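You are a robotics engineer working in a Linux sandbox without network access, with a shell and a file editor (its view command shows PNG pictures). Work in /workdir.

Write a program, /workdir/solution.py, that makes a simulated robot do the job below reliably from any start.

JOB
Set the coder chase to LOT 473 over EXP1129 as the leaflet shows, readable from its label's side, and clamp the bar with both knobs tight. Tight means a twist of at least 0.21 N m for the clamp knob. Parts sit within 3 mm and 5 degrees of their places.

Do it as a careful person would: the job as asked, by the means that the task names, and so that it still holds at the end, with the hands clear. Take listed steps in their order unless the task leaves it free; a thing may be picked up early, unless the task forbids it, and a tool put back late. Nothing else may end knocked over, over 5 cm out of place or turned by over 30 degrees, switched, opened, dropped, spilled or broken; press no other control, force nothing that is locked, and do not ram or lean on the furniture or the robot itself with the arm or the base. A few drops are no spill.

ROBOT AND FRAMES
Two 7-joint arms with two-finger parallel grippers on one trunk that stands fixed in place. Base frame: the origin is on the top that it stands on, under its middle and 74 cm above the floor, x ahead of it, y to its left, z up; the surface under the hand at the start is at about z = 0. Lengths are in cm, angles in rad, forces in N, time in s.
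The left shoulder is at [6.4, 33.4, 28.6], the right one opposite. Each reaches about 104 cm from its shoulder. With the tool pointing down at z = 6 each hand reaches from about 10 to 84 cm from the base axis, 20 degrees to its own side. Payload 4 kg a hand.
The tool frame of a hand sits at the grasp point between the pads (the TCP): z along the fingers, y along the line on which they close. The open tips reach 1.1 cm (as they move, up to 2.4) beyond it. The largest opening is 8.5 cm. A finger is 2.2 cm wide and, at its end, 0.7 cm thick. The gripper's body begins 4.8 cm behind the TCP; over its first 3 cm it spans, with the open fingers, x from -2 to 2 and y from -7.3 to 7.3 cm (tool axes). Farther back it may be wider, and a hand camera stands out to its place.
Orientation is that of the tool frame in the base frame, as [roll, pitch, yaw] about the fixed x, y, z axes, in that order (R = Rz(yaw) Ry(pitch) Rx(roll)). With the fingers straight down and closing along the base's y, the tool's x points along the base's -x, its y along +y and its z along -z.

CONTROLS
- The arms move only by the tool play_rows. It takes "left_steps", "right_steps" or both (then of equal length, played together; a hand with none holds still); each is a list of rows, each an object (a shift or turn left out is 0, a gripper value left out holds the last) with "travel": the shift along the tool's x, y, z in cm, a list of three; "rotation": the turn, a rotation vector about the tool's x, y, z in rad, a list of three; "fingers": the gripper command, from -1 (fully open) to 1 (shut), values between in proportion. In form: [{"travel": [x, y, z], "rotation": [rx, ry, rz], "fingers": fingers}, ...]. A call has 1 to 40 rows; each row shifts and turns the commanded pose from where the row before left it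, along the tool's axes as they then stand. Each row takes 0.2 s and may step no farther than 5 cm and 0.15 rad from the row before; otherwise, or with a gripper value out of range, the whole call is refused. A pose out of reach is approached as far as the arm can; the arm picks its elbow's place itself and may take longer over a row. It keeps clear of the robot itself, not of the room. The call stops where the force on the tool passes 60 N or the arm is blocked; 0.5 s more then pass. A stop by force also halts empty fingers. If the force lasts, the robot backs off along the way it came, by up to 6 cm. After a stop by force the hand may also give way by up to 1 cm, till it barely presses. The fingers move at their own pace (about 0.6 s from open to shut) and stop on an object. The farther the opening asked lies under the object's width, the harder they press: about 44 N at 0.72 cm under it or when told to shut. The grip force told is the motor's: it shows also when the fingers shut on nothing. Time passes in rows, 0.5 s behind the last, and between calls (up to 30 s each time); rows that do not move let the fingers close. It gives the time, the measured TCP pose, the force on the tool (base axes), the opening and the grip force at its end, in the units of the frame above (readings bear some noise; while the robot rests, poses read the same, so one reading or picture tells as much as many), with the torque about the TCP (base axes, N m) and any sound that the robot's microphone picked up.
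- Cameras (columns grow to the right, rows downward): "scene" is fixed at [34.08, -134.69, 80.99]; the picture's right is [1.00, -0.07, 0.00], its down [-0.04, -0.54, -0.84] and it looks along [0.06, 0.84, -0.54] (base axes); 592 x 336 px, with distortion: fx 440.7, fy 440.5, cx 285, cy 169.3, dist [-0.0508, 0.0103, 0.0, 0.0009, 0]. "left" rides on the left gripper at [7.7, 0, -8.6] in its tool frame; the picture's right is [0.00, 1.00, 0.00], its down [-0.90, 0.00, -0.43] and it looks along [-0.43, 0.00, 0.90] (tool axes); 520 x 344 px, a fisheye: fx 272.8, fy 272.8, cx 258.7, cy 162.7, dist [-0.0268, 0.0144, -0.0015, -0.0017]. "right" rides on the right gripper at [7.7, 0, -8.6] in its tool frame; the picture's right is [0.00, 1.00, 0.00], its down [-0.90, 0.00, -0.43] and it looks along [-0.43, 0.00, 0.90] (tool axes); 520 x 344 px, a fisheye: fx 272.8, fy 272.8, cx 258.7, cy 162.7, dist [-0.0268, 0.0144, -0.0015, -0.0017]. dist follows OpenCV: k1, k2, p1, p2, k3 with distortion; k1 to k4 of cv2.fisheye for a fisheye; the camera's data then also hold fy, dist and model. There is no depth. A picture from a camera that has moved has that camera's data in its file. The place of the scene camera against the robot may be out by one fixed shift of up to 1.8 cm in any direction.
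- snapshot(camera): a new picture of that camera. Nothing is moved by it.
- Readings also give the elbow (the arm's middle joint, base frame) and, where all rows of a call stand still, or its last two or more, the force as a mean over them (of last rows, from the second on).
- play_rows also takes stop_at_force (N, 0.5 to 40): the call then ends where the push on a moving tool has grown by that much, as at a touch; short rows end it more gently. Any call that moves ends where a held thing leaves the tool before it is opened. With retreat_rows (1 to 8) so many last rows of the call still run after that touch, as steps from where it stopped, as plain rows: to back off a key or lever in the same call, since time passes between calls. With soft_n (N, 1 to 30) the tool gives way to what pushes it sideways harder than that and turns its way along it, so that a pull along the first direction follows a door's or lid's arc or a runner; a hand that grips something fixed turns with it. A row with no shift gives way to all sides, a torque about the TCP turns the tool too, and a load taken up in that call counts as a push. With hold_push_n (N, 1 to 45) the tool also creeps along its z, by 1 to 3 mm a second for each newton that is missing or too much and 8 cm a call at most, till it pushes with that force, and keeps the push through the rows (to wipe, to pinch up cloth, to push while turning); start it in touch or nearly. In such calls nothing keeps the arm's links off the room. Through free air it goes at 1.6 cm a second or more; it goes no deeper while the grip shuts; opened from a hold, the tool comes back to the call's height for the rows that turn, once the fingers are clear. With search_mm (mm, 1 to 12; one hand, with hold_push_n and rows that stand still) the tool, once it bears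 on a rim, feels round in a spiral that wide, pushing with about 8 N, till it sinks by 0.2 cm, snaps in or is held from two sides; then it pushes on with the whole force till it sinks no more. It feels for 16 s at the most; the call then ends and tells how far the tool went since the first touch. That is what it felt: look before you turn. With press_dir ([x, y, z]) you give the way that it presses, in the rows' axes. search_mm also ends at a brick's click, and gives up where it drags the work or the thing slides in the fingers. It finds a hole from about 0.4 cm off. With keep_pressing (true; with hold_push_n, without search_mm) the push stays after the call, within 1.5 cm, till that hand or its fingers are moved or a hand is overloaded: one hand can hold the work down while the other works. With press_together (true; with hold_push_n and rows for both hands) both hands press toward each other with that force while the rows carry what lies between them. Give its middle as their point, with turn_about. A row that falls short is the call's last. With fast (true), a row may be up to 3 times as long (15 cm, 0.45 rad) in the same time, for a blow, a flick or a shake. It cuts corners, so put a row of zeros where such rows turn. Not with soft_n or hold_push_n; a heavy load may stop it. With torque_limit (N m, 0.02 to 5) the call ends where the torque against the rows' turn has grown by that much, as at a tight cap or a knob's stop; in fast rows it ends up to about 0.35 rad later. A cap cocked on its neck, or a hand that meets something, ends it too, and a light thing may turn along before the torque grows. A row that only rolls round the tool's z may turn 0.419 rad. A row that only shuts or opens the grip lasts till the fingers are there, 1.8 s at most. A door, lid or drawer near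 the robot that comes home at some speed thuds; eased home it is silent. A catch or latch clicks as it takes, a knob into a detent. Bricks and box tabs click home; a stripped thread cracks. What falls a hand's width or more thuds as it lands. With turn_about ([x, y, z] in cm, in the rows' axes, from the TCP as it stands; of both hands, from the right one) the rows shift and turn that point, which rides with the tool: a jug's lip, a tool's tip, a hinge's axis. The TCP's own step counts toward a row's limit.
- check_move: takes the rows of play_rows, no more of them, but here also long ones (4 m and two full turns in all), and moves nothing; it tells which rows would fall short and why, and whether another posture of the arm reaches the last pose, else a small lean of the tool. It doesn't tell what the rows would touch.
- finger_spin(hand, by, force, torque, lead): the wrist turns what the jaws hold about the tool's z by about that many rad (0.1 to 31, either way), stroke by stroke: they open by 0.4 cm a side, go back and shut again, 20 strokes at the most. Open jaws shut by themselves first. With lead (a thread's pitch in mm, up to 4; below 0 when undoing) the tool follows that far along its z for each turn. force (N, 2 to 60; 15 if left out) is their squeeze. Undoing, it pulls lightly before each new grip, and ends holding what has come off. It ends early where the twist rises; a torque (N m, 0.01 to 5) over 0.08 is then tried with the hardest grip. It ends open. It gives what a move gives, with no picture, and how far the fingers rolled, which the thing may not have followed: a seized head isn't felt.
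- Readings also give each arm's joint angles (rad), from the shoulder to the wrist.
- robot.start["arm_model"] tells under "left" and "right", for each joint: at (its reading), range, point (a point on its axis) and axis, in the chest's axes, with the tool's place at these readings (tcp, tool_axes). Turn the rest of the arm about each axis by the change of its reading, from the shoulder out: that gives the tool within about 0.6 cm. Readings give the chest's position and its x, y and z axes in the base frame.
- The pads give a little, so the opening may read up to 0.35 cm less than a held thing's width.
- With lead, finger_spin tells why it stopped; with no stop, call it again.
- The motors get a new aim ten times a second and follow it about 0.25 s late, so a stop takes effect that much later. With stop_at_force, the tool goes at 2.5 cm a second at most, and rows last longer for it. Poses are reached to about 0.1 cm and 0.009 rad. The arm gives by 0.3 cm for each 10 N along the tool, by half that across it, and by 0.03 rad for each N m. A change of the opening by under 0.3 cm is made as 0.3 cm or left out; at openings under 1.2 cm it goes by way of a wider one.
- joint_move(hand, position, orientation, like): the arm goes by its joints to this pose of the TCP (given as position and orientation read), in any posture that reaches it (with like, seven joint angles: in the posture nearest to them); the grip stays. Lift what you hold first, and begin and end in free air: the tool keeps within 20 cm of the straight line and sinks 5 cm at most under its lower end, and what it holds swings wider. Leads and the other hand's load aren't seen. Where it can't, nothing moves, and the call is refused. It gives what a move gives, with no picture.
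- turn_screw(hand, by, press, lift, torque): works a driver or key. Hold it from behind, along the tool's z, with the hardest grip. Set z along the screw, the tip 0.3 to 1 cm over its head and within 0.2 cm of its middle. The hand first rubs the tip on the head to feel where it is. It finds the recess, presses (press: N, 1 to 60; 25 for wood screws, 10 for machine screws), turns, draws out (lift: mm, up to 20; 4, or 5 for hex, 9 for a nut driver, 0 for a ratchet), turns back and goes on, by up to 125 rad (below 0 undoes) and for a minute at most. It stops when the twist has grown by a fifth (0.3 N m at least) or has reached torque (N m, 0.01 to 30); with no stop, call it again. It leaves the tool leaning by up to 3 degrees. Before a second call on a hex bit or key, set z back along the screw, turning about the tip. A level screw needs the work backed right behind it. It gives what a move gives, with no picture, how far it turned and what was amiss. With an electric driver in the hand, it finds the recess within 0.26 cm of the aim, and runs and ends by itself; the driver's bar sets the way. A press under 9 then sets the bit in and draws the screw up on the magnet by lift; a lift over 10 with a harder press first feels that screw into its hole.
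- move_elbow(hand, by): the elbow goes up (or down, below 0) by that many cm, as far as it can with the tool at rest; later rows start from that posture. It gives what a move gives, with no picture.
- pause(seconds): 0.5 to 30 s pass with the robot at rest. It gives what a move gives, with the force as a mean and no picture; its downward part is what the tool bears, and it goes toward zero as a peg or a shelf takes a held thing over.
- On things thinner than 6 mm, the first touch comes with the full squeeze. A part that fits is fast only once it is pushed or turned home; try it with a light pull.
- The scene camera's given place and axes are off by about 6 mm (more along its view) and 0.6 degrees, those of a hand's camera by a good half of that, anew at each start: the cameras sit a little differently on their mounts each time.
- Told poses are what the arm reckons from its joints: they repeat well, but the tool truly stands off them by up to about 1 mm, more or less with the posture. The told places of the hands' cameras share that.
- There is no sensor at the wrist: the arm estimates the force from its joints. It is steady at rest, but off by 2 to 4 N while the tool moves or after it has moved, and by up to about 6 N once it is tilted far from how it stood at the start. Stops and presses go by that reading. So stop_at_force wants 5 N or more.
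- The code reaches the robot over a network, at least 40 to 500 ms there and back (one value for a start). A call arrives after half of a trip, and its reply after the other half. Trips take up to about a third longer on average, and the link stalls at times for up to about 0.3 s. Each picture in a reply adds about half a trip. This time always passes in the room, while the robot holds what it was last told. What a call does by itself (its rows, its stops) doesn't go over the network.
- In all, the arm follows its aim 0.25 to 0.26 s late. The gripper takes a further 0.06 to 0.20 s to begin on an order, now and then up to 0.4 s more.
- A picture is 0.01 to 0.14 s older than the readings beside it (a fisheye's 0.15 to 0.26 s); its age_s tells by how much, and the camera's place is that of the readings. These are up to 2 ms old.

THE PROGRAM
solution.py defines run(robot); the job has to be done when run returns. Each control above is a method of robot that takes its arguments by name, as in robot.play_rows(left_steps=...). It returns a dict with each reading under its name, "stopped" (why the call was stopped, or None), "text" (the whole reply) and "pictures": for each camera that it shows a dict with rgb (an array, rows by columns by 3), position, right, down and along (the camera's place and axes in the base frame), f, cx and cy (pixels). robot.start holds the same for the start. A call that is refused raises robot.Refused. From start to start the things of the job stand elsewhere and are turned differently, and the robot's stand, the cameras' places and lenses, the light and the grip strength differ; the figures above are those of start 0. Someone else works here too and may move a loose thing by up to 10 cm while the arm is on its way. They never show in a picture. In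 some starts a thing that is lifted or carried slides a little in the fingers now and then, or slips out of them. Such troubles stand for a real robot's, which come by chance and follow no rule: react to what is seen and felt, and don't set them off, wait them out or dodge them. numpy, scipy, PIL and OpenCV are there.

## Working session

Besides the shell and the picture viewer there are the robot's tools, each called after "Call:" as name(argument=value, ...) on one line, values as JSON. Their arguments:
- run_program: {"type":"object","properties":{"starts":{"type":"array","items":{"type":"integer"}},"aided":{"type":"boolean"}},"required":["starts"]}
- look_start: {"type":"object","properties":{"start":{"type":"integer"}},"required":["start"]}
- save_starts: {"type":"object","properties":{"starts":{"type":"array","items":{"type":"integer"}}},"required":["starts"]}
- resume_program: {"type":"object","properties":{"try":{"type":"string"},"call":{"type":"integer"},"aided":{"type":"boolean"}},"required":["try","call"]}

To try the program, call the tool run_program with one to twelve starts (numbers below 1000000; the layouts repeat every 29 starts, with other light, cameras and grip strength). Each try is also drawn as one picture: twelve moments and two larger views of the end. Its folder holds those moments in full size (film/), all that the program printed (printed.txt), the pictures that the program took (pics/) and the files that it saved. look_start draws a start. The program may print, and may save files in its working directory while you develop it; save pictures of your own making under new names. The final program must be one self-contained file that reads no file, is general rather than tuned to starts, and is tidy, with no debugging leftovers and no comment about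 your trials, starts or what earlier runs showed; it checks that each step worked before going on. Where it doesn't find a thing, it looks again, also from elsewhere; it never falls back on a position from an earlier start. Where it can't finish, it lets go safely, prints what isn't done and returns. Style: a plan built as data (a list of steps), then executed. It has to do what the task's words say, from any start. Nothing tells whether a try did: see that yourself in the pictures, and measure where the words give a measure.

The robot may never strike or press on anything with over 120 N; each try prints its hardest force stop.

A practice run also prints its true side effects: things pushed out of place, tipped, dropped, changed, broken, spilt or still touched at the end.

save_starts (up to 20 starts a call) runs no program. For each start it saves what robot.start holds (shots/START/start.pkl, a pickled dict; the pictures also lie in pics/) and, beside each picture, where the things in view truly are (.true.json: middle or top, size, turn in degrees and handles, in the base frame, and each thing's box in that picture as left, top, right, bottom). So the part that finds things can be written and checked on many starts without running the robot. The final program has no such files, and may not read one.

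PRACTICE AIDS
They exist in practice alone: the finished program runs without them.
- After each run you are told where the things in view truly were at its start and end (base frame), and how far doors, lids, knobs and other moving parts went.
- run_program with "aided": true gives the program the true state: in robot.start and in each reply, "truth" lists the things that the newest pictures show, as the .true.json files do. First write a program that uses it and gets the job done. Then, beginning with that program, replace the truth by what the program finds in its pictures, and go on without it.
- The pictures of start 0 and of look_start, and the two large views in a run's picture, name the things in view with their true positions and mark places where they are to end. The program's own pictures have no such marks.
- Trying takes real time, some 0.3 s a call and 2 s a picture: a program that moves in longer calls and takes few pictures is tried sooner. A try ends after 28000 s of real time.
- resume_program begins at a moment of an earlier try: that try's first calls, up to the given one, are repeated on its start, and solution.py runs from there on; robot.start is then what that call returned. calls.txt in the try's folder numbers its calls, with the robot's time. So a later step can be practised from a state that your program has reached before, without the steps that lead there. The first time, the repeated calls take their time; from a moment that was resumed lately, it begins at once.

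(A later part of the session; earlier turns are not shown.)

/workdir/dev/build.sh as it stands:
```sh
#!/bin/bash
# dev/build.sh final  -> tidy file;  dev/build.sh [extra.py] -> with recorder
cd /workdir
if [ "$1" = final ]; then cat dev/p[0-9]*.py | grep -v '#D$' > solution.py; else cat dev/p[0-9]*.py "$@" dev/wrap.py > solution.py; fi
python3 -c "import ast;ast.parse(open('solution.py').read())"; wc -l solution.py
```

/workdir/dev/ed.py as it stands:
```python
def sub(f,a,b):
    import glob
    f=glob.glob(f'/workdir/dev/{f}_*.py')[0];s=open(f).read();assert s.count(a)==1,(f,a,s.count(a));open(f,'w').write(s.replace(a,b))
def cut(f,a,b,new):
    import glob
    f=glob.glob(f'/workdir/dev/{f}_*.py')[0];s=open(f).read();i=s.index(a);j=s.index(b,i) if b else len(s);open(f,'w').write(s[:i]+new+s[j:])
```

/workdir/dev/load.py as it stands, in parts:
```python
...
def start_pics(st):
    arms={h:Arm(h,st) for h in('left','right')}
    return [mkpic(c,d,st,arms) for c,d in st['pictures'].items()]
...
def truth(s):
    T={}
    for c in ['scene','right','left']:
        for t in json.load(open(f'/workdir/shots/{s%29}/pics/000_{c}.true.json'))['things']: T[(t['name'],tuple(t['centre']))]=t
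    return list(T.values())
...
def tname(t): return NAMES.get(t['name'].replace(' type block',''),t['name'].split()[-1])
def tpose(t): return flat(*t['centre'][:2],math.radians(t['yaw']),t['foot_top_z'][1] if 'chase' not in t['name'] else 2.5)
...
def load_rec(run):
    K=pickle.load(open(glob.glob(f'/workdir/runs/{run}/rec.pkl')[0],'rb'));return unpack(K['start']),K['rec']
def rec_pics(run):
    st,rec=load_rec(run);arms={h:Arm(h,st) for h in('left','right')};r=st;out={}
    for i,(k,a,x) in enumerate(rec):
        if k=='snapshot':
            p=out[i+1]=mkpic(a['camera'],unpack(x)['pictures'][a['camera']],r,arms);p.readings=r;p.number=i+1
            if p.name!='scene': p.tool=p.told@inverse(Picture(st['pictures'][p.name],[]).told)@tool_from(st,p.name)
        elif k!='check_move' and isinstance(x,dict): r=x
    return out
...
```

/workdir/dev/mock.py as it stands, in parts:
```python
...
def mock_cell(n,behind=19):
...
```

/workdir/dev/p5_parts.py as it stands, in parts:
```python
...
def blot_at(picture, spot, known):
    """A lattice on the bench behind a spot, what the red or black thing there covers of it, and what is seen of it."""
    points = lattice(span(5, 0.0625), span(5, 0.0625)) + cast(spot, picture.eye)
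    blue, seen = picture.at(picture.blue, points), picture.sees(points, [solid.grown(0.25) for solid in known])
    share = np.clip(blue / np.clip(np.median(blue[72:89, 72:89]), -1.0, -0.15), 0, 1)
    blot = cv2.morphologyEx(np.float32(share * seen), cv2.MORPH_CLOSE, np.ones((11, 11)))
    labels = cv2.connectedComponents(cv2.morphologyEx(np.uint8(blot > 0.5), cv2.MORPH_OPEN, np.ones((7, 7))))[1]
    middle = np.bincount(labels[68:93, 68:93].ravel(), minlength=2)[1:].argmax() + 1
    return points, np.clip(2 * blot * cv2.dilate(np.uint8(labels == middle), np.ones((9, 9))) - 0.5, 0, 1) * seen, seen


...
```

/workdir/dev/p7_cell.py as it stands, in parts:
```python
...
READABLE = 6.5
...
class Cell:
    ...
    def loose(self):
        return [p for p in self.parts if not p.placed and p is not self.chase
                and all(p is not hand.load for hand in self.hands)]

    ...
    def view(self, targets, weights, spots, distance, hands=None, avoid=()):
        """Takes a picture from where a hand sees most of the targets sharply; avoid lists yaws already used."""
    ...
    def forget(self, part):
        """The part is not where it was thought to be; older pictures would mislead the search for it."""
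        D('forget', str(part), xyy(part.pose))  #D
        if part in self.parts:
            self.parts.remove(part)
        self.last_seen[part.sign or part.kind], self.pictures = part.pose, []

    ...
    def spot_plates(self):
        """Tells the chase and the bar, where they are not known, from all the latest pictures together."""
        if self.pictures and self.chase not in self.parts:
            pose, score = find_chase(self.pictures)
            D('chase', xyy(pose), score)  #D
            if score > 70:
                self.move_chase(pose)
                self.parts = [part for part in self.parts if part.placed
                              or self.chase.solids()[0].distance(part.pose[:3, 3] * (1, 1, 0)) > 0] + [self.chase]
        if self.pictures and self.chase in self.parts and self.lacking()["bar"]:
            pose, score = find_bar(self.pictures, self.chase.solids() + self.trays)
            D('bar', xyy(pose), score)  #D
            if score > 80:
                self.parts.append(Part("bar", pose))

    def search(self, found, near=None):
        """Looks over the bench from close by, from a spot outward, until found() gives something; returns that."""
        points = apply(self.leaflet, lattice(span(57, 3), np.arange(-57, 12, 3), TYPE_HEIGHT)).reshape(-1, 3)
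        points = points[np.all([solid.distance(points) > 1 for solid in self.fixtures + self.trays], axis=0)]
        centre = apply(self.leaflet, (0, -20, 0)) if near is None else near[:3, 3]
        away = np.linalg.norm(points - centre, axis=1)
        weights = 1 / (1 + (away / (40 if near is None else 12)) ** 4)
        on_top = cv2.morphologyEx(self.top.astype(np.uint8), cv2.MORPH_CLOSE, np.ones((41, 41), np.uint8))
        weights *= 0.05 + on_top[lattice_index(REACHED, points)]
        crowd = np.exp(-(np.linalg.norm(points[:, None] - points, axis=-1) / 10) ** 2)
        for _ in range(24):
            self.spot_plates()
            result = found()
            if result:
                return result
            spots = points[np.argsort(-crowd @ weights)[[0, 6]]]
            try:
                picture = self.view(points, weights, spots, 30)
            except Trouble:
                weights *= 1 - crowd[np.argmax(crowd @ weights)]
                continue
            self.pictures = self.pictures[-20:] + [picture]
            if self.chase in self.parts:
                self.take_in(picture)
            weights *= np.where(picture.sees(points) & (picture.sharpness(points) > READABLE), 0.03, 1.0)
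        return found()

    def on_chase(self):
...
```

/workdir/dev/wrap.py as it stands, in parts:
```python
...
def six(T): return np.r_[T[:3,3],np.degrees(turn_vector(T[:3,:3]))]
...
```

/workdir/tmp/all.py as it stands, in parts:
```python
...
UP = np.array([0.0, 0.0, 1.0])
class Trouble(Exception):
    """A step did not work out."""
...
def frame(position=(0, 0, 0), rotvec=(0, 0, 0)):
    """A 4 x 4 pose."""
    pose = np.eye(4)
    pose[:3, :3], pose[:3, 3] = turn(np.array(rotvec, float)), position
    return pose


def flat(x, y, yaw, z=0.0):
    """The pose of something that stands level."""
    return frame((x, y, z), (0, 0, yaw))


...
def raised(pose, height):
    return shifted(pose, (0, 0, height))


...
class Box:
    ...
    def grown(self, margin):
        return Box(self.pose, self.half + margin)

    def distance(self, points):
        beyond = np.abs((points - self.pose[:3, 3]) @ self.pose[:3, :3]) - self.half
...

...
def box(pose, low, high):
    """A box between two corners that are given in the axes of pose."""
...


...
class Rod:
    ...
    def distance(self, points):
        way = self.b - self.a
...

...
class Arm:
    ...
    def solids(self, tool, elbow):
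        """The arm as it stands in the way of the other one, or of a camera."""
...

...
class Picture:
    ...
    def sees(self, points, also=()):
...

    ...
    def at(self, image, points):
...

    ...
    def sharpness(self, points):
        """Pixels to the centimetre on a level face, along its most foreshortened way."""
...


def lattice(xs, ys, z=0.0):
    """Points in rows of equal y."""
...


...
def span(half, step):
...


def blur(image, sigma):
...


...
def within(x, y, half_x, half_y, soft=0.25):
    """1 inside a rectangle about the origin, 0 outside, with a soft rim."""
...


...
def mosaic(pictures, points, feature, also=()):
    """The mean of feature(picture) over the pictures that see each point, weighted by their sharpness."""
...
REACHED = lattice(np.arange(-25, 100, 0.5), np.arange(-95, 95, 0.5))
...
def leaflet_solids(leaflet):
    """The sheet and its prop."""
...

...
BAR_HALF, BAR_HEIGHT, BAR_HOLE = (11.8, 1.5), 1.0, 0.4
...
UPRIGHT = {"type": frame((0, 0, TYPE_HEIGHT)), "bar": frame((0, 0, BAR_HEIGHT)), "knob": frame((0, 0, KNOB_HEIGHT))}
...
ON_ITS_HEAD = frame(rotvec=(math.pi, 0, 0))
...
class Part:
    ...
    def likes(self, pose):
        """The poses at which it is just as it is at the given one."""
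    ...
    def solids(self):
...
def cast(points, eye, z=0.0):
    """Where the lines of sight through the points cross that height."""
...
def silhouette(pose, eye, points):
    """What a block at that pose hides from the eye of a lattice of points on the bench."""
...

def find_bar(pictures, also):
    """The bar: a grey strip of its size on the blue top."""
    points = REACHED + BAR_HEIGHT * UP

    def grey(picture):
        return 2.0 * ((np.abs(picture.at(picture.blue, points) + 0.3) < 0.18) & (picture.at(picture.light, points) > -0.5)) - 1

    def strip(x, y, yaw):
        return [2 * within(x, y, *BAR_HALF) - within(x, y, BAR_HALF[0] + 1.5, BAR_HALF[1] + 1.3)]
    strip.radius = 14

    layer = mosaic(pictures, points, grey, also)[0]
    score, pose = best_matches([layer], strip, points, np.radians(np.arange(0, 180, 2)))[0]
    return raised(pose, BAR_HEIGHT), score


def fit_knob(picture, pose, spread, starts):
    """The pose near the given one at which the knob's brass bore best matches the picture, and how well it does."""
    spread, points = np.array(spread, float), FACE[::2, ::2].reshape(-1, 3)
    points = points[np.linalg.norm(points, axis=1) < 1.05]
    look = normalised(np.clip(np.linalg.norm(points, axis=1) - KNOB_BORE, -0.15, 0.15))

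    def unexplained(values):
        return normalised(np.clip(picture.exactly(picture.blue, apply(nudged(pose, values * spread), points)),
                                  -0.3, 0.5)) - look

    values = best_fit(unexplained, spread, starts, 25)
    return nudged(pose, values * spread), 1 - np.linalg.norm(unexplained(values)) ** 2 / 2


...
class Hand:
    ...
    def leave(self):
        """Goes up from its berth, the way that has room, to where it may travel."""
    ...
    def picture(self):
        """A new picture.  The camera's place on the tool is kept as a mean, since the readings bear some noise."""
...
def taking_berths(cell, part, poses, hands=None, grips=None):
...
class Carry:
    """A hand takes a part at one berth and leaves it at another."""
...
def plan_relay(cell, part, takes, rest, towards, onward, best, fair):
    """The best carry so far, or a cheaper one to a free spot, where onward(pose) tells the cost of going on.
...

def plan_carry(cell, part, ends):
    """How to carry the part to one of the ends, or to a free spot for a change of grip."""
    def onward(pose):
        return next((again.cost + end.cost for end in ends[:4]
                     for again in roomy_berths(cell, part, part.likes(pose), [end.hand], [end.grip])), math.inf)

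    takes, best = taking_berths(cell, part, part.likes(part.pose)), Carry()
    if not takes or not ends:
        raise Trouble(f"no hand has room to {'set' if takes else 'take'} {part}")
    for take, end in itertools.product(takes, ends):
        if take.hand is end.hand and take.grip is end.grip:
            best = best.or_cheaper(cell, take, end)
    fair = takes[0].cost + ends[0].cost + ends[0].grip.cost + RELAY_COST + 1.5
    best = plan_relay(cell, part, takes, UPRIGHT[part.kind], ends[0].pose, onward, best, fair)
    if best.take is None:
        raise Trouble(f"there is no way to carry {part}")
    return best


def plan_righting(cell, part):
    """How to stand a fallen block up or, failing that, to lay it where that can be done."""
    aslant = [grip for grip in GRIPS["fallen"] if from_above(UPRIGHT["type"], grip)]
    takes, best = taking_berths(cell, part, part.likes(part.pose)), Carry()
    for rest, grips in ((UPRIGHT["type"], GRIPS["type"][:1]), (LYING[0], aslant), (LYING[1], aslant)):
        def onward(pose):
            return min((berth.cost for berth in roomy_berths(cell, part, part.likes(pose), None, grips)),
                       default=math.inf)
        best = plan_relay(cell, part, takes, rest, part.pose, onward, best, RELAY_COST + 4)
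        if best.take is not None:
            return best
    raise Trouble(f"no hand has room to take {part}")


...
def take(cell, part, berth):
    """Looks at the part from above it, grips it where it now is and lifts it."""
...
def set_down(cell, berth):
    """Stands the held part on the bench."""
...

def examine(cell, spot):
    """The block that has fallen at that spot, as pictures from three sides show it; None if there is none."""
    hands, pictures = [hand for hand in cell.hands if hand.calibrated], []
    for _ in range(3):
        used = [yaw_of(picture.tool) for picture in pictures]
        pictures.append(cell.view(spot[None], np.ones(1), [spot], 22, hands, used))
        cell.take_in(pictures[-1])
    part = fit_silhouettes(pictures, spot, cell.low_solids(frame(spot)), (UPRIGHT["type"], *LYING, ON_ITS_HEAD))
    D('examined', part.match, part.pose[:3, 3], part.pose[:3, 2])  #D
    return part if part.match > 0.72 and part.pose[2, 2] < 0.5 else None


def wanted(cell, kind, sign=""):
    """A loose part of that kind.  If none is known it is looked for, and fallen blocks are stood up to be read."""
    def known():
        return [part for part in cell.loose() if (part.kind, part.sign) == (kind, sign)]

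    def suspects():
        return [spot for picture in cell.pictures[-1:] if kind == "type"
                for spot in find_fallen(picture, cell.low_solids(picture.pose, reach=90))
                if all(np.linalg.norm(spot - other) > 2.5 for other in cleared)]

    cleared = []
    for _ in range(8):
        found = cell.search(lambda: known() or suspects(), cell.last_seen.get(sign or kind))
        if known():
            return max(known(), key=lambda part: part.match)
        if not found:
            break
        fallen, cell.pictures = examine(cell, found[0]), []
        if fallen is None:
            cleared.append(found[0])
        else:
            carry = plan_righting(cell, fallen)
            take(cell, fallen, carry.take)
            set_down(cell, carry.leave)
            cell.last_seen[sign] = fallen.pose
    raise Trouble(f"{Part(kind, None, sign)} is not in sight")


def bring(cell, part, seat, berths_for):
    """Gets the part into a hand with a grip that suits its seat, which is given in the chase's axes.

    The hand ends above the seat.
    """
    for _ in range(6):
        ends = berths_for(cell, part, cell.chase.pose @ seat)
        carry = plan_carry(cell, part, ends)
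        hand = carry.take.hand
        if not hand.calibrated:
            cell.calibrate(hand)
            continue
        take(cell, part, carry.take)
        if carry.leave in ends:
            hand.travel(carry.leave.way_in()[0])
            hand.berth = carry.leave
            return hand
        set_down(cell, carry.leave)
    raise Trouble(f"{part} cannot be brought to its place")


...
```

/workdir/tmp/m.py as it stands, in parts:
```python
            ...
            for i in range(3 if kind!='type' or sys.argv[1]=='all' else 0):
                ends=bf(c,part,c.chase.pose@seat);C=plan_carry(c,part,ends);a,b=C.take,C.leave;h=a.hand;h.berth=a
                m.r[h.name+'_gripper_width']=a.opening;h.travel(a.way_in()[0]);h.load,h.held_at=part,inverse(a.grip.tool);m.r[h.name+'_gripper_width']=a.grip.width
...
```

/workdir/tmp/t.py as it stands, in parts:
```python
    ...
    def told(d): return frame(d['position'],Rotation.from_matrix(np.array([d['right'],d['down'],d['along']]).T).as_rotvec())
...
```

```bash
cd /workdir; cat tmp/fal.py; cat > tmp/e.py <<'EOF'
exec(open('/workdir/dev/ed.py').read())
sub('p5','''    share = np.clip(blue / np.clip(np.median(blue[72:89, 72:89]), -1.0, -0.15), 0, 1)
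''','''    share = np.clip(blue / np.clip(cv2.erode(blur(blue, 2.0), np.ones((7, 7))), -1.0, -0.15), 0, 1)
''')
EOF
cp dev/p5_parts.py tmp/p5_old.py; python3 tmp/e.py; for r in runs/02[3-9]* runs/030*; do grep -H -B12 "^examined" $r/log.txt | grep "snap\|examined" | tail -8 | sed 's/log.txt//; s/runs.//' | awk '/snap/{printf "%s,",$2} /examined/{print " ",$0}' | cut -c1-150; done; python3 - <<'EOF'
import json,glob
T={}
for f in glob.glob(f'/workdir/shots/28/pics/*.true.json'):
    for t in json.load(open(f))['things']: T[(t['name'],tuple(t['centre']))]=t
print([(k[0].split()[-3 if 'type' in k[0] else -1],k[1]) for k in T])
EOF
```

```text
exec(open('/workdir/dev/load.py').read())
ROOMS=pickle.load(open('/workdir/tmp/rooms.pkl','rb'))
ims=[]
for a in sys.argv[1:]:
    r,ns,xy=a.split(':');P=rec_pics(r);n0=int(r.split('start')[1])%29;spot=np.array([*map(float,xy.split(',')),1.4]);pics=[]
    known=[box(t,(-7.9,-5.7,-.4),(7.9,5.7,2.7)) for t in ROOMS[n0][1]]+[s for t in truth(n0) if 'type' not in t['name'] for s in Part(t['name'].split()[-1],tpose(t)).solids()]
    for n in map(int,ns.split(',')):
        while n not in P: n+=1
        p=P[n];p.blockers+=leaflet_solids(ROOMS[n0][0]);pics.append(p)
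        for l in open(f'/workdir/runs/{r}/log.txt'):
            if l.startswith('mount '+p.name): v=eval(l[l.index('['):l.index(']')+1]);p.pose=p.told@frame(v[:3],np.radians(v[3:]))
    t0=time.time();f=fit_silhouettes(pics,spot,known,(UPRIGHT['type'],*LYING,ON_ITS_HEAD));print(r,round(f.match,2),(f.pose@frame((0,0,-1.9)))[:3,3],f.pose[:3,2],round(time.time()-t0,1))
    for p in pics:
        pts,blot,seen=blot_at(p,spot,known);cov=silhouette(f.pose,p.eye,pts)
        ims.append(np.vstack([p.at(p.rgb,pts)[...,::-1]*1.5,np.dstack([blot*255,cov*255,~seen*120])]).clip(0,255).astype(np.uint8))
while len(ims)%7: ims.append(ims[0]*0)
cv2.imwrite('/workdir/tmp/a.png',np.vstack([np.hstack(ims[i:i+7]) for i in range(0,len(ims),7)]))
32,34,38,40,  024_start45/:examined 0.882 [-2.977, 19.099, 1.0] [-1.0, -0.01, 0.0]
54,64,  024_start45/:examined 0.89 [-2.917, 19.009, 1.0] [-1.0, -0.011, 0.0]
55,59,  026_start45/:examined 0.891 [2.557, 22.348, 0.0] [0.0, 0.0, -1.0]
82,84,88,91,  026_start45/:examined 0.89 [-2.841, 19.091, 1.0] [-1.0, -0.001, 0.0]
15,19,  027_start47/:examined 0.86 [24.711, -4.054, 1.0] [-0.997, 0.073, 0.0]
9,12,  028_start60/:examined 0.879 [53.932, -18.764, 1.0] [1.0, 0.022, 0.0]
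32,34,36,38,  028_start60/:examined 0.888 [72.692, -30.266, 1.0] [-0.707, -0.707, 0.0]
181,183,  029_start62/:examined 0.89 [54.176, -55.295, 1.0] [0.726, 0.687, 0.0]
203,205,207,210,  029_start62/:examined 0.858 [54.645, -60.816, 1.0] [0.73, 0.684, 0.0]
174,178,  029_start67/:examined 0.858 [4.309, 18.609, 0.0] [-0.0, -0.0, -1.0]
199,201,203,205,  029_start67/:examined 0.907 [-5.844, 12.977, 1.0] [-1.0, 0.002, 0.0]
299,301,303,306,  030_start73/:examined 0.864 [61.972, -40.902, 1.4] [-0.239, -0.971, 0.0]
[('chase', (28.2, 24.6, 3.4)), ('l', (16.2, 37.2, 1.9)), ('o', (26.1, 47.1, 1.9)), ('t', (23.6, 34.5, 1.9)), ('four', (55.7, 30.3, 1.9)), ('three', (60.4, 48.1, 1.9)), ('e', (20.8, 2.8, 1.9)), ('x', (48.1, 23.1, 1.9)), ('p', (0.1, 16.3, 1.9)), ('one', (35.4, 45.6, 1.9)), ('one', (44.8, 19.4, 1.9)), ('two', (35.9, 59.2, 1.9)), ('nine', (9.7, -6.3, 1.9)), ('bar', (36.0, 19.6, 0.5)), ('knob', (27.4, 58.8, 1.0)), ('knob', (27.1, -1.2, 1.0))]grep: runs/025_start45/log.txt: No such file or directory
```

```bash
cd /workdir; python3 tmp/fal.py 030_start73:32,51,61:7.2,-22.8 030_start73:25,66,148:7.2,-22.8 030_start73:301,303,306:62.4,-39.3 029_start62:205,207,210:53.5,-61.8 029_start67:201,203,205:-4,13  | cut -c1-200
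```

```text
  silhouette [7.2, -22.8] [0.627, 0.627, 0.627, 0.527, 0.567, 0.567, 0.465, 0.514, 0.511, 0.655, 0.654, 0.655]
030_start73 0.65 [  7.33 -22.97   1.9 ] [ 0. -0. -1.] 0.6
  silhouette [7.2, -22.8] [0.566, 0.565, 0.566, 0.514, 0.566, 0.566, 0.513, 0.546, 0.546, 0.609, 0.604, 0.609]
030_start73 0.61 [  6.9  -22.94   1.9 ] [ 0. -0. -1.] 0.6
  silhouette [62.4, -39.3] [0.525, 0.524, 0.525, 0.673, 0.579, 0.579, 0.646, 0.57, 0.569, 0.549, 0.549, 0.549]
030_start73 0.67 [ 62.4  -39.13   1.4 ] [-0.25 -0.97  0.  ] 0.6
  silhouette [53.5, -61.8] [0.622, 0.621, 0.622, 0.68, 0.723, 0.724, 0.847, 0.688, 0.687, 0.634, 0.631, 0.634]
029_start62 0.85 [ 53.25 -62.1    1.  ] [0.71 0.71 0.  ] 0.6
  silhouette [-4.0, 13.0] [0.602, 0.603, 0.602, 0.74, 0.697, 0.699, 0.895, 0.707, 0.707, 0.655, 0.655, 0.655]
029_start67 0.9 [-3.93 13.01  1.  ] [-1. -0.  0.] 0.6
```

View /workdir/tmp/a.png

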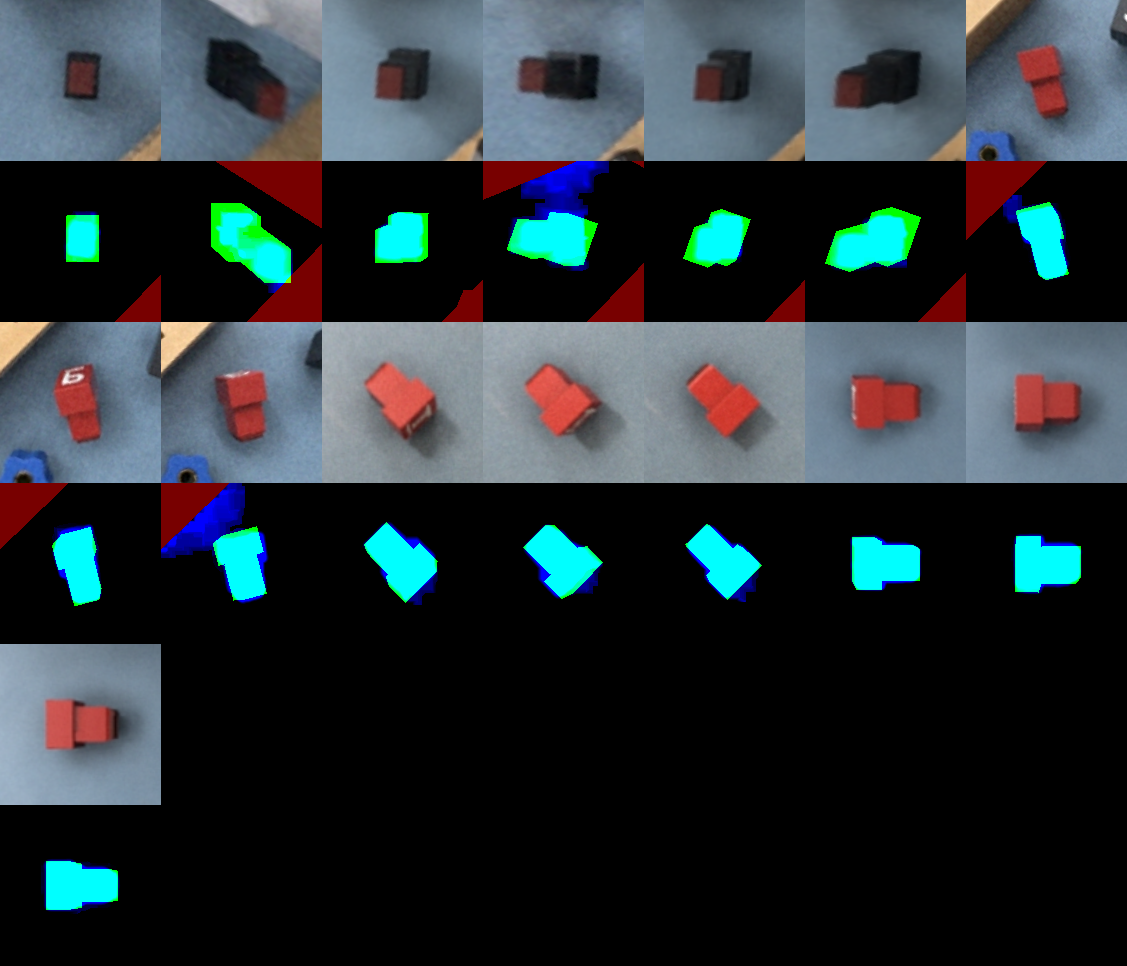

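```bash
cd /workdir; cat > tmp/ds.py <<'EOF'
exec(open('/workdir/dev/load.py').read())
ROOMS=pickle.load(open('/workdir/tmp/rooms.pkl','rb'));out=[];rng=np.random.default_rng(0)
for d in sorted(glob.glob('runs/02[39]*')+glob.glob('runs/030*')):
    r=d[5:];n0=int(r.split('start')[1])%29;log=open(d+'/log.txt').read().split('\n')
    first=next(i for i,l in enumerate(log) if l.startswith('take'));last=max(int(l.split()[1]) for l in log[:first] if 'snap' in l)
    P=rec_pics(r);T=truth(n0);mine=[]
    for n,p in P.items():
        if n>last or p.name=='scene': continue
        m=[l for l in log if l.startswith('mount '+p.name)]
        if not m: continue
        l=m[0];v=eval(l[l.index('['):l.index(']')+1]);p.pose=p.told@frame(v[:3],np.radians(v[3:]));p.blockers+=leaflet_solids(ROOMS[n0][0])
        for t in T:
            if 'type' not in t['name'] or 3<t['tilt']<170: continue
            spot=np.array([*t['centre'][:2],1.5])
            if p.sharpness(spot)<7 or not p.sees(spot+lattice((-3,3),(-3,3))).all(): continue
            known=[box(x,(-7.9,-5.7,-.4),(7.9,5.7,2.7)) for x in ROOMS[n0][1]]+[s for u in T if u is not t and 'leaflet' not in u['name'] for s in Part('type' if 'type' in u['name'] else u['name'].split()[-1],tpose(u)).solids()]
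            points=lattice(span(5,.0625),span(5,.0625))+cast(spot,p.eye)
            pose=tpose(t) if t['tilt']<90 else flat(*spot[:2],math.radians(t['yaw']))@ON_ITS_HEAD
            mine.append(dict(r=r,n=n,sign=tname(t),rgb=p.at(p.rgb,points).astype(np.float16),blue=p.at(p.blue,points).astype(np.float16),light=p.at(p.light,points).astype(np.float16),seen=p.sees(points,[s.grown(.25) for s in known if s.distance(spot)<15]),cover=silhouette(pose,p.eye,points)>0))
    out+=[mine[i] for i in rng.permutation(len(mine))[:24]]
pickle.dump(out,open('tmp/ds.pkl','wb'));print(len(out))
EOF
python3 tmp/ds.py; cat > tmp/ds2.py <<'EOF'
exec(open('/workdir/dev/load.py').read())
S=pickle.load(open('tmp/ds.pkl','rb'))
for s in S:
    for k in('rgb','blue','light'): s[k]=s[k].astype(np.float32)
def fin(share,seen):
    blot=cv2.morphologyEx(np.float32(share*seen),cv2.MORPH_CLOSE,np.ones((11,11)))
    labels=cv2.connectedComponents(cv2.morphologyEx(np.uint8(blot>0.5),cv2.MORPH_OPEN,np.ones((7,7))))[1]
    middle=np.bincount(labels[68:93,68:93].ravel(),minlength=2)[1:].argmax()+1
    return np.clip(2*blot*cv2.dilate(np.uint8(labels==middle),np.ones((9,9)))-0.5,0,1)*seen
def old(s): b=s['blue'];return np.clip(b/np.clip(np.median(b[72:89,72:89]),-1,-.15),0,1)
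def dark(t,red=1.0,q=60,sg=0):
    def f(s):
        B=s['rgb'][...,2];bench=s['seen']&(np.abs(s['blue'])<.12);lv=np.percentile(B[bench],q) if bench.any() else 120
        if sg:
            w=np.float32(bench&(B>.6*lv));lv=(blur(B*w,sg)+1e-3*lv)/(blur(w,sg)+1e-3)
        return np.clip(np.maximum(.5+(t-B/lv)/.3,-s['blue']/red),0,1)
    return f
if __name__=='__main__':
  for name,f in [('old',old)]+[(f'dark{t},{red},{sg}',dark(t,red,60,sg)) for t in(.5,.55,.6,.65) for red in(.8,) for sg in (0,16)]+[('d.6 r.5',dark(.6,.5,60,16)),('d.6 r1.1',dark(.6,1.1,60,16))]:
    M=[]
    for s in S:
        b=fin(f(s),s['seen']);c=s['cover']*s['seen'];M.append(1-np.abs(c-b).sum()/np.maximum(c,b).sum())
    M=np.array(M);red=np.array([s['sign'].isalpha() for s in S])
    print(name.ljust(16),'red',np.percentile(M[red],(1,5,25,50)),'black',np.percentile(M[~red],(1,5,25,50)))
EOF
python3 tmp/ds2.py
```

```text
280
old              red [0.75 0.76 0.8  0.83] black [0.3  0.52 0.62 0.67]
dark0.5,0.8,0    red [0.45 0.73 0.8  0.83] black [0.14 0.26 0.46 0.64]
dark0.5,0.8,16   red [0.66 0.77 0.82 0.85] black [0.   0.1  0.22 0.39]
dark0.55,0.8,0   red [0.41 0.65 0.78 0.81] black [0.2  0.37 0.55 0.72]
dark0.55,0.8,16  red [0.62 0.78 0.82 0.85] black [0.07 0.19 0.39 0.59]
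dark0.6,0.8,0    red [0.37 0.57 0.71 0.78] black [0.27 0.41 0.61 0.73]
dark0.6,0.8,16   red [0.6  0.77 0.81 0.84] black [0.16 0.28 0.51 0.69]
dark0.65,0.8,0   red [0.29 0.51 0.61 0.74] black [0.29 0.4  0.6  0.71]
dark0.65,0.8,16  red [0.57 0.77 0.81 0.84] black [0.25 0.37 0.62 0.75]
d.6 r.5          red [0.6  0.75 0.77 0.8 ] black [0.41 0.57 0.74 0.81]
d.6 r1.1         red [0.56 0.72 0.8  0.84] black [0.16 0.27 0.5  0.67]
```

```bash
cd /workdir; cat > tmp/ds3.py <<'EOF'
__name__='x';exec(open('/workdir/tmp/ds2.py').read())
def mix(t,lo,sg=16,k=7,w=.3):
    def f(s):
        B=s['rgb'][...,2];b=s['blue'];bench=s['seen']&(np.abs(b)<.12);lv=np.percentile(B[bench],60)
        wt=np.float32(bench&(B>.6*lv));lv=(blur(B*wt,sg)+1e-3*lv)/(blur(wt,sg)+1e-3)
        col=b/np.clip(cv2.erode(blur(b,2.0),np.ones((k,k))),-1,-lo)
        return np.clip(np.maximum(.5+(t-B/lv)/w,col),0,1)
    return f
def ev(name,f):
    M=[]
    for s in S:
        b=fin(f(s),s['seen']);c=s['cover']*s['seen'];M.append(1-np.abs(c-b).sum()/np.maximum(c,b).sum())
    M=np.array(M);red=np.array([s['sign'].isalpha() for s in S])
    print(name.ljust(16),'red',np.percentile(M[red],(1,5,25,50)),'black',np.percentile(M[~red],(1,5,25,50)));return M
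if len(sys.argv)<2:
  for t in (.55,.62,.7):
    for lo in (.2,.28,.36): ev(f'{t} {lo}',mix(t,lo))
  f=mix(.62,.28);M=ev('',f);ims=[]
  for i in np.argsort(M)[[0,1,2,4,6,9,13,18,25]]:
    s=S[i];ims.append(np.vstack([s['rgb'][...,::-1]*1.5,np.dstack([fin(f(s),s['seen'])*255,s['cover']*255,~s['seen']*120])]).clip(0,255).astype(np.uint8))
  cv2.imwrite('tmp/a.png',np.hstack(ims))
EOF
python3 tmp/ds3.py
```

```text
0.55 0.2         red [0.52 0.74 0.81 0.83] black [0.53 0.7  0.8  0.85]
0.55 0.28        red [0.57 0.76 0.81 0.84] black [0.55 0.72 0.79 0.85]
0.55 0.36        red [0.61 0.76 0.81 0.84] black [0.54 0.69 0.78 0.83]
0.62 0.2         red [0.49 0.71 0.8  0.83] black [0.51 0.69 0.81 0.86]
0.62 0.28        red [0.55 0.76 0.8  0.83] black [0.52 0.73 0.81 0.87]
0.62 0.36        red [0.58 0.76 0.81 0.83] black [0.51 0.72 0.81 0.87]
0.7 0.2          red [0.44 0.66 0.77 0.82] black [0.4  0.66 0.8  0.86]
0.7 0.28         red [0.5  0.69 0.78 0.82] black [0.4  0.71 0.81 0.87]
0.7 0.36         red [0.52 0.69 0.79 0.82] black [0.4  0.71 0.8  0.87]
                 red [0.55 0.76 0.8  0.83] black [0.52 0.73 0.81 0.87]
```

View /workdir/tmp/a.png

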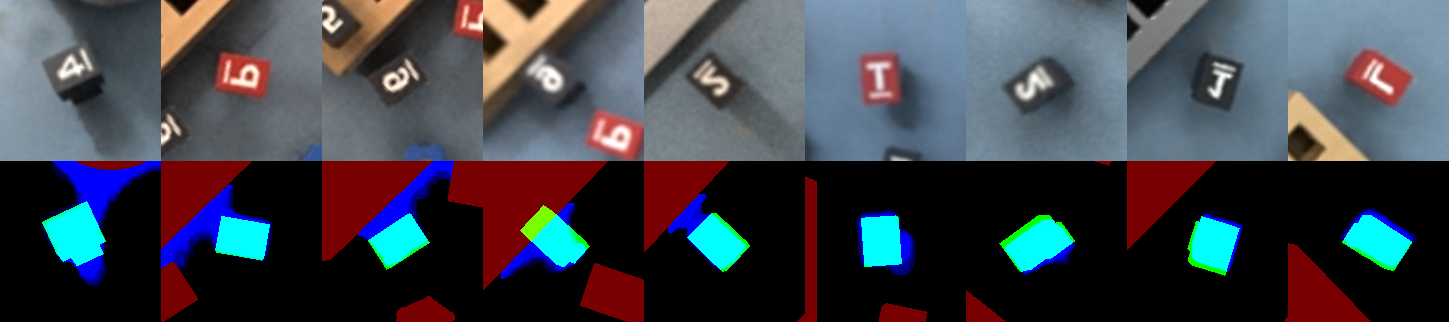

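```bash
cd /workdir; cat > tmp/ds4.py <<'EOF'
import sys;sys.argv.append('x');exec(open('/workdir/tmp/ds3.py').read())
def mix2(t,lo,sg,cut,tol):
    def f(s):
        B=s['rgb'][...,2];b=s['blue'];bench=s['seen']&(np.abs(b)<tol);lv=np.median(B[s['seen']])
        wt=np.float32(bench&(B>cut*lv));lv=(blur(B*wt,sg)+1e-3*lv)/(blur(wt,sg)+1e-3)
        col=b/np.clip(cv2.erode(blur(b,2.0),np.ones((7,7))),-1,-lo)
        return np.clip(np.maximum(.5+(t-B/lv)/.3,col),0,1)
    return f
def clo(t,lo,k):
    def f(s):
        B=s['rgb'][...,2];b=s['blue'];lv=cv2.medianBlur(np.uint8(B),k)+1.
        col=b/np.clip(cv2.erode(blur(b,2.0),np.ones((7,7))),-1,-lo)
        return np.clip(np.maximum(.5+(t-B/lv)/.3,col),0,1)
    return f
for a in [(.62,.33,16,.6,.12),(.62,.33,10,.45,.15),(.68,.33,10,.45,.15),(.68,.33,10,.55,.2),(.62,.33,16,.45,.2)]: ev(str(a),mix2(*a))
for a in [(.6,.33,101),(.6,.33,141),(.55,.33,121)]: ev(str(a),clo(*a))
EOF
python3 tmp/ds4.py
```

```text
(0.62, 0.33, 16, 0.6, 0.12) red [0.59 0.76 0.81 0.84] black [0.6  0.73 0.81 0.87]
(0.62, 0.33, 10, 0.45, 0.15) red [0.73 0.77 0.81 0.84] black [0.63 0.7  0.79 0.84]
(0.68, 0.33, 10, 0.45, 0.15) red [0.72 0.76 0.82 0.84] black [0.63 0.74 0.81 0.87]
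(0.68, 0.33, 10, 0.55, 0.2) red [0.6  0.76 0.82 0.84] black [0.59 0.75 0.82 0.87]
(0.62, 0.33, 16, 0.45, 0.2) red [0.71 0.76 0.82 0.84] black [0.63 0.72 0.8  0.86]
(0.6, 0.33, 101) red [0.67 0.76 0.8  0.83] black [0.6  0.72 0.81 0.86]
(0.6, 0.33, 141) red [0.59 0.7  0.78 0.82] black [0.52 0.69 0.8  0.84]
(0.55, 0.33, 121) red [0.7  0.76 0.8  0.83] black [0.62 0.72 0.8  0.85]
```

```bash
cd /workdir; cat > tmp/e.py <<'EOF'
exec(open('/workdir/dev/ed.py').read())
sub('p5','''    share = np.clip(blue / np.clip(cv2.erode(blur(blue, 2.0), np.ones((7, 7))), -1.0, -0.15), 0, 1)
    blot = cv2.morphologyEx(np.float32(share * seen), cv2.MORPH_CLOSE, np.ones((11, 11)))
''','''    value = np.uint8(picture.at(picture.rgb, points)[..., 2])
    dark = 0.5 + (0.58 - value / (cv2.medianBlur(value, 101) + 1.0)) / 0.3
    coloured = blue / np.clip(cv2.erode(blur(blue, 2.0), np.ones((7, 7))), -1.0, -0.33)
    blot = cv2.morphologyEx(np.clip(np.maximum(dark, coloured), 0, 1) * seen, cv2.MORPH_CLOSE, np.ones((11, 11)))
''')
cut('p5','def find_bar(','def fit_knob(','''def find_bar(pictures, also):
    """The bar, a grey strip of its size with the blue top all round it, and how well it shows (100 is plainly)."""
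    points = REACHED + BAR_HEIGHT * UP

    def grey(picture):
        shows = (np.abs(picture.at(picture.blue, points) + 0.3) < 0.18) & (picture.at(picture.light, points) > -0.5)
        return 2.0 * shows - 1

    def bench(picture):
        return 2.0 * (np.abs(picture.at(picture.blue, points)) < 0.15) - 1

    def strip(x, y, yaw):
        top = within(x, y, *BAR_HALF)
        return top, 0.8 * (within(x, y, BAR_HALF[0] + 2, BAR_HALF[1] + 2) - within(x, y, *np.add(BAR_HALF, 0.5)))
    strip.radius = 14.5

    layers = [mosaic(pictures, points, feature, also)[0] for feature in (grey, bench)]
    score, pose = best_matches(layers, strip, points, np.radians(np.arange(0, 180, 2)))[0]
    return raised(pose, BAR_HEIGHT), score


''')
EOF
python3 tmp/e.py; python3 tmp/fal.py 030_start73:32,51,61:7.2,-22.8 030_start73:25,66,148:7.2,-22.8 030_start73:301,303,306:62.4,-39.3 029_start62:205,207,210:53.5,-61.8 029_start67:201,203,205:-4,13  | cut -c1-200
cat > tmp/bar.py <<'EOF'
exec(open('/workdir/dev/load.py').read())
class Stop(BaseException): pass
_bm=best_matches
def D(*a): pass
for d in sorted(glob.glob('runs/02[39]*')+glob.glob('runs/030*')):
    r=d[5:];n0=int(r.split('start')[1])%29;P=rec_pics(r);st,_=load_rec(r)
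    L,tr=pickle.load(open('/workdir/tmp/rooms.pkl','rb'))[n0];T=truth(n0)
    pics=[start_pics(st)[0]]+list(P.values())[:7]
    for p in pics: p.blockers+=leaflet_solids(L)
    also=[box(x,(-7.9,-5.7,-.4),(7.9,5.7,2.7)) for x in tr]+[s for u in T if 'chase' in u['name'] for s in Part('chase',tpose(u)).solids()]
    res=[]
    def best_matches(*a,**k):
        res[:]=_bm(*a,count=6,gap=10);return res
    find_bar(pics,also);b=[tpose(u) for u in T if 'bar' in u['name']][0]
    print(r,[(round(s),round(np.linalg.norm((p-b)[:2,3]),1)) for s,p in res[:3]],flush=True)
EOF
python3 tmp/bar.py
```

```text
  silhouette [7.2, -22.8] [0.704, 0.698, 0.704, 0.663, 0.662, 0.661, 0.667, 0.634, 0.634, 0.904, 0.905, 0.904]
030_start73 0.9 [  7.28 -23.03   1.9 ] [ 0. -0. -1.] 0.7
  silhouette [7.2, -22.8] [0.773, 0.772, 0.773, 0.675, 0.666, 0.677, 0.682, 0.785, 0.785, 0.912, 0.912, 0.912]
030_start73 0.91 [  7.29 -22.98   1.9 ] [-0.  0. -1.] 0.7
  silhouette [62.4, -39.3] [0.649, 0.649, 0.649, 0.855, 0.725, 0.726, 0.806, 0.7, 0.702, 0.694, 0.693, 0.694]
030_start73 0.86 [ 62.44 -39.03   1.4 ] [-0.23 -0.97  0.  ] 0.7
  silhouette [53.5, -61.8] [0.577, 0.579, 0.577, 0.688, 0.661, 0.661, 0.789, 0.666, 0.664, 0.584, 0.583, 0.584]
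029_start62 0.79 [ 53.28 -62.08   1.  ] [0.69 0.73 0.  ] 0.7
  silhouette [-4.0, 13.0] [0.571, 0.571, 0.571, 0.707, 0.68, 0.679, 0.874, 0.707, 0.706, 0.62, 0.614, 0.62]
029_start67 0.87 [-3.88 13.01  1.  ] [-1.  0.  0.] 0.7
023_start45 [(111, np.float64(0.6)), (90, np.float64(63.6)), (74, np.float64(67.8))]
023_start47 [(115, np.float64(0.2)), (65, np.float64(71.5)), (65, np.float64(56.5))]
023_start60 [(133, np.float64(0.5)), (94, np.float64(68.4)), (94, np.float64(72.4))]
023_start61 [(134, np.float64(0.4)), (71, np.float64(9.8)), (69, np.float64(68.4))]
029_start62 [(120, np.float64(0.2)), (75, np.float64(76.4)), (59, np.float64(70.8))]
029_start64 [(113, np.float64(0.5)), (104, np.float64(75.1)), (101, np.float64(72.5))]
029_start65 [(127, np.float64(0.4)), (105, np.float64(72.9)), (84, np.float64(69.9))]
029_start66 [(105, np.float64(0.5)), (104, np.float64(61.1)), (87, np.float64(56.8))]
029_start67 [(126, np.float64(0.7)), (78, np.float64(69.5)), (66, np.float64(58.2))]
029_start68 [(113, np.float64(0.1)), (104, np.float64(76.6)), (77, np.float64(73.9))]
030_start64 [(113, np.float64(0.1)), (103, np.float64(75.1)), (101, np.float64(72.5))]
030_start66 [(105, np.float64(0.5)), (104, np.float64(61.1)), (89, np.float64(56.8))]
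030_start69 [(133, np.float64(0.8)), (110, np.float64(73.2)), (77, np.float64(69.3))]
030_start70 [(114, np.float64(0.6)), (97, np.float64(71.6)), (70, np.float64(72.8))]
030_start71 [(134, np.float64(0.4)), (77, np.float64(71.7)), (68, np.float64(10.5))]
030_start72 [(121, np.float64(0.5)), (104, np.float64(73.7)), (87, np.float64(71.1))]
030_start73 [(122, np.float64(0.8)), (106, np.float64(71.2)), (77, np.float64(67.9))]
030_start75 [(139, np.float64(0.3)), (65, np.float64(72.4)), (63, np.float64(10.5))]
030_start77 [(115, np.float64(0.1)), (98, np.float64(76.2)), (78, np.float64(79.0))]
030_start80 [(121, np.float64(0.4)), (98, np.float64(73.7)), (86, np.float64(70.9))]
```

```bash
cd /workdir; cat > tmp/e.py <<'EOF'
exec(open('/workdir/dev/ed.py').read())
sub('p5','def find_bar(pictures, also):','def find_bar(pictures, chase, also):')
sub('p5','''    points = REACHED + BAR_HEIGHT * UP
''','''    points = lattice(span(48, 0.5) + chase[0, 3], span(48, 0.5) + chase[1, 3], BAR_HEIGHT)
''')
sub('p7','find_bar(self.pictures, self.chase.solids() + self.trays)','find_bar(self.pictures, self.chase.pose, self.chase.solids() + self.trays)')
sub('p7','''            if score > 80:
''','''            if score > 90:
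''')
sub('p7','''            spots = points[np.argsort(-crowd @ weights)[[0, 6]]]
            try:
                picture = self.view(points, weights, spots, 30)
            except Trouble:
                weights *= 1 - crowd[np.argmax(crowd @ weights)]
                continue
''','''            order = np.argsort(-crowd @ weights)
            try:
                picture = self.view(points, weights, points[order[[0, 6]]], 30)
            except Trouble:
                weights *= 1 - crowd[order[0]]
                continue
''')
sub('p7','''> READABLE), 0.03, 1.0)
''','''> READABLE), 0.03,
                                1 - 0.4 * crowd[order[0]])
''')
sub('p8','''    takes, best = taking_berths(cell, part, part.likes(part.pose)), Carry()
    if not takes or not ends:
        raise Trouble(f"no hand has room to {'set' if takes else 'take'} {part}")
''','''    best = Carry()
    if not ends:
        raise Trouble(f"no hand has room to set {part}")
''')
sub('p8','def plan_carry(cell, part, ends):','def plan_carry(cell, part, takes, ends):')
sub('p8','def plan_righting(cell, part):','def plan_righting(cell, part, takes):')
sub('p8','''    takes, best = taking_berths(cell, part, part.likes(part.pose)), Carry()
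    for rest''','''    best = Carry()
    for rest''')
sub('p8','''    raise Trouble(f"no hand has room to take {part}")''','''    raise Trouble(f"there is no way to turn {part} over")''')
sub('p9','def examine(','''def make_room(cell, part):
    """The berths at which the part can be taken.  While there are none, loose parts beside it are moved away."""
    def gap(other):
        return min(solid.distance(part.pose[:3, 3]) for solid in other.solids())

    for other in sorted((other for other in cell.loose() if other is not part), key=gap)[:4]:
        if gap(other) > 9 or taking_berths(cell, part, part.likes(part.pose)):
            break
        takes = taking_berths(cell, other, other.likes(other.pose))
        carry = plan_relay(cell, other, takes, UPRIGHT[other.kind], cell.chase.pose, lambda pose: 0, Carry(), 9)
        if carry.take is not None:
            take(cell, other, carry.take)
            set_down(cell, carry.leave)
    takes = taking_berths(cell, part, part.likes(part.pose))
    if not takes:
        cell.forget(part)
        raise Trouble(f"no hand has room to take {part}")
    return takes


def examine(''')
sub('p9','''            carry = plan_righting(cell, fallen)
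            take(cell, fallen, carry.take)
            set_down(cell, carry.leave)
''','''            with cell.counting(fallen):
                carry = plan_righting(cell, fallen, make_room(cell, fallen))
            take(cell, fallen, carry.take)
            set_down(cell, carry.leave)
''')
sub('p9','carry = plan_carry(cell, part, ends)','carry = plan_carry(cell, part, make_room(cell, part), ends)')
EOF
python3 tmp/e.py; grep -n "fallen" dev/p7_cell.py
```

```text
(no output)
```

```bash
cd /workdir; cat > tmp/e.py <<'EOF'
exec(open('/workdir/dev/ed.py').read())
sub('p9','''            with cell.counting(fallen):
                carry = plan_righting(cell, fallen, make_room(cell, fallen))
''','''            cell.parts.append(fallen)
            try:
                carry = plan_righting(cell, fallen, make_room(cell, fallen))
            finally:
                cell.forget(fallen)
''')
EOF
python3 tmp/e.py; sed -i 's/C=plan_carry(c,part,ends)/C=plan_carry(c,part,make_room(c,part),ends)/' tmp/m.py; dev/build.sh; python3 tmp/m.py all 0 23 | cut -c1-250; cat > tmp/head.py <<'EOF'
exec(open('/workdir/dev/mock.py').read())
m,c=mock_cell(15)
for h in c.hands: h.calibrated=True
c.parts=[p for p in c.parts if p.kind!='type' or p.sign=='9'];f=Part('fallen',flat(7.3,-23,math.radians(-175))@ON_ITS_HEAD)
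for i in range(3):
    t=time.time();C=plan_righting(c,f,make_room(c,f));print(C.take.hand.name,six(C.take.grip.tool),C.take.opening,C.leave.pose[:3,3],C.leave.pose[:3,2],time.time()-t);f.pose=C.leave.pose
    if f.pose[2,2]>.9: break
EOF
python3 tmp/head.py
```

```text
2200 solution.py
0 L:rL0 O:rL0 T:rL0 4:lL0 7:lL0>rL9 3:rs0>rL0 E:rL0 X:lL0 P:rL0 1:lL0 1:rL0 2:rL0 9:rL0 bar:rL0(21) knob:rL0(75) turn:rL0(52,0.0) knob:rL0(54) turn:rL0(38,0.0) 31s rows 281s
23 L:rL0 O:lL0 T:rL0 4:rL0 7:lL0 3:rL0 E:rL0 X:rL0 P:rL0 1:rL0 1:rL0 2:ls0>lL0 9:lL0>rL9 bar:rL0(24) knob:lL14(74) turn:lL0(51,0.0) knob:lL14(54) turn:rL0(34,0.3) 33s rows 249s
left [  0.     1.67  -4.38  35.01  35.01 -84.97] 3.5 [ 20.  -39.9   1.4] [ 0. -1.  0.] 0.9604547023773193
right [  -0.     -1.6     1.23 -104.76 -104.76  -37.06] 4.0 [ 29.  -41.    3.8] [0. 0. 1.] 0.4886033535003662
```

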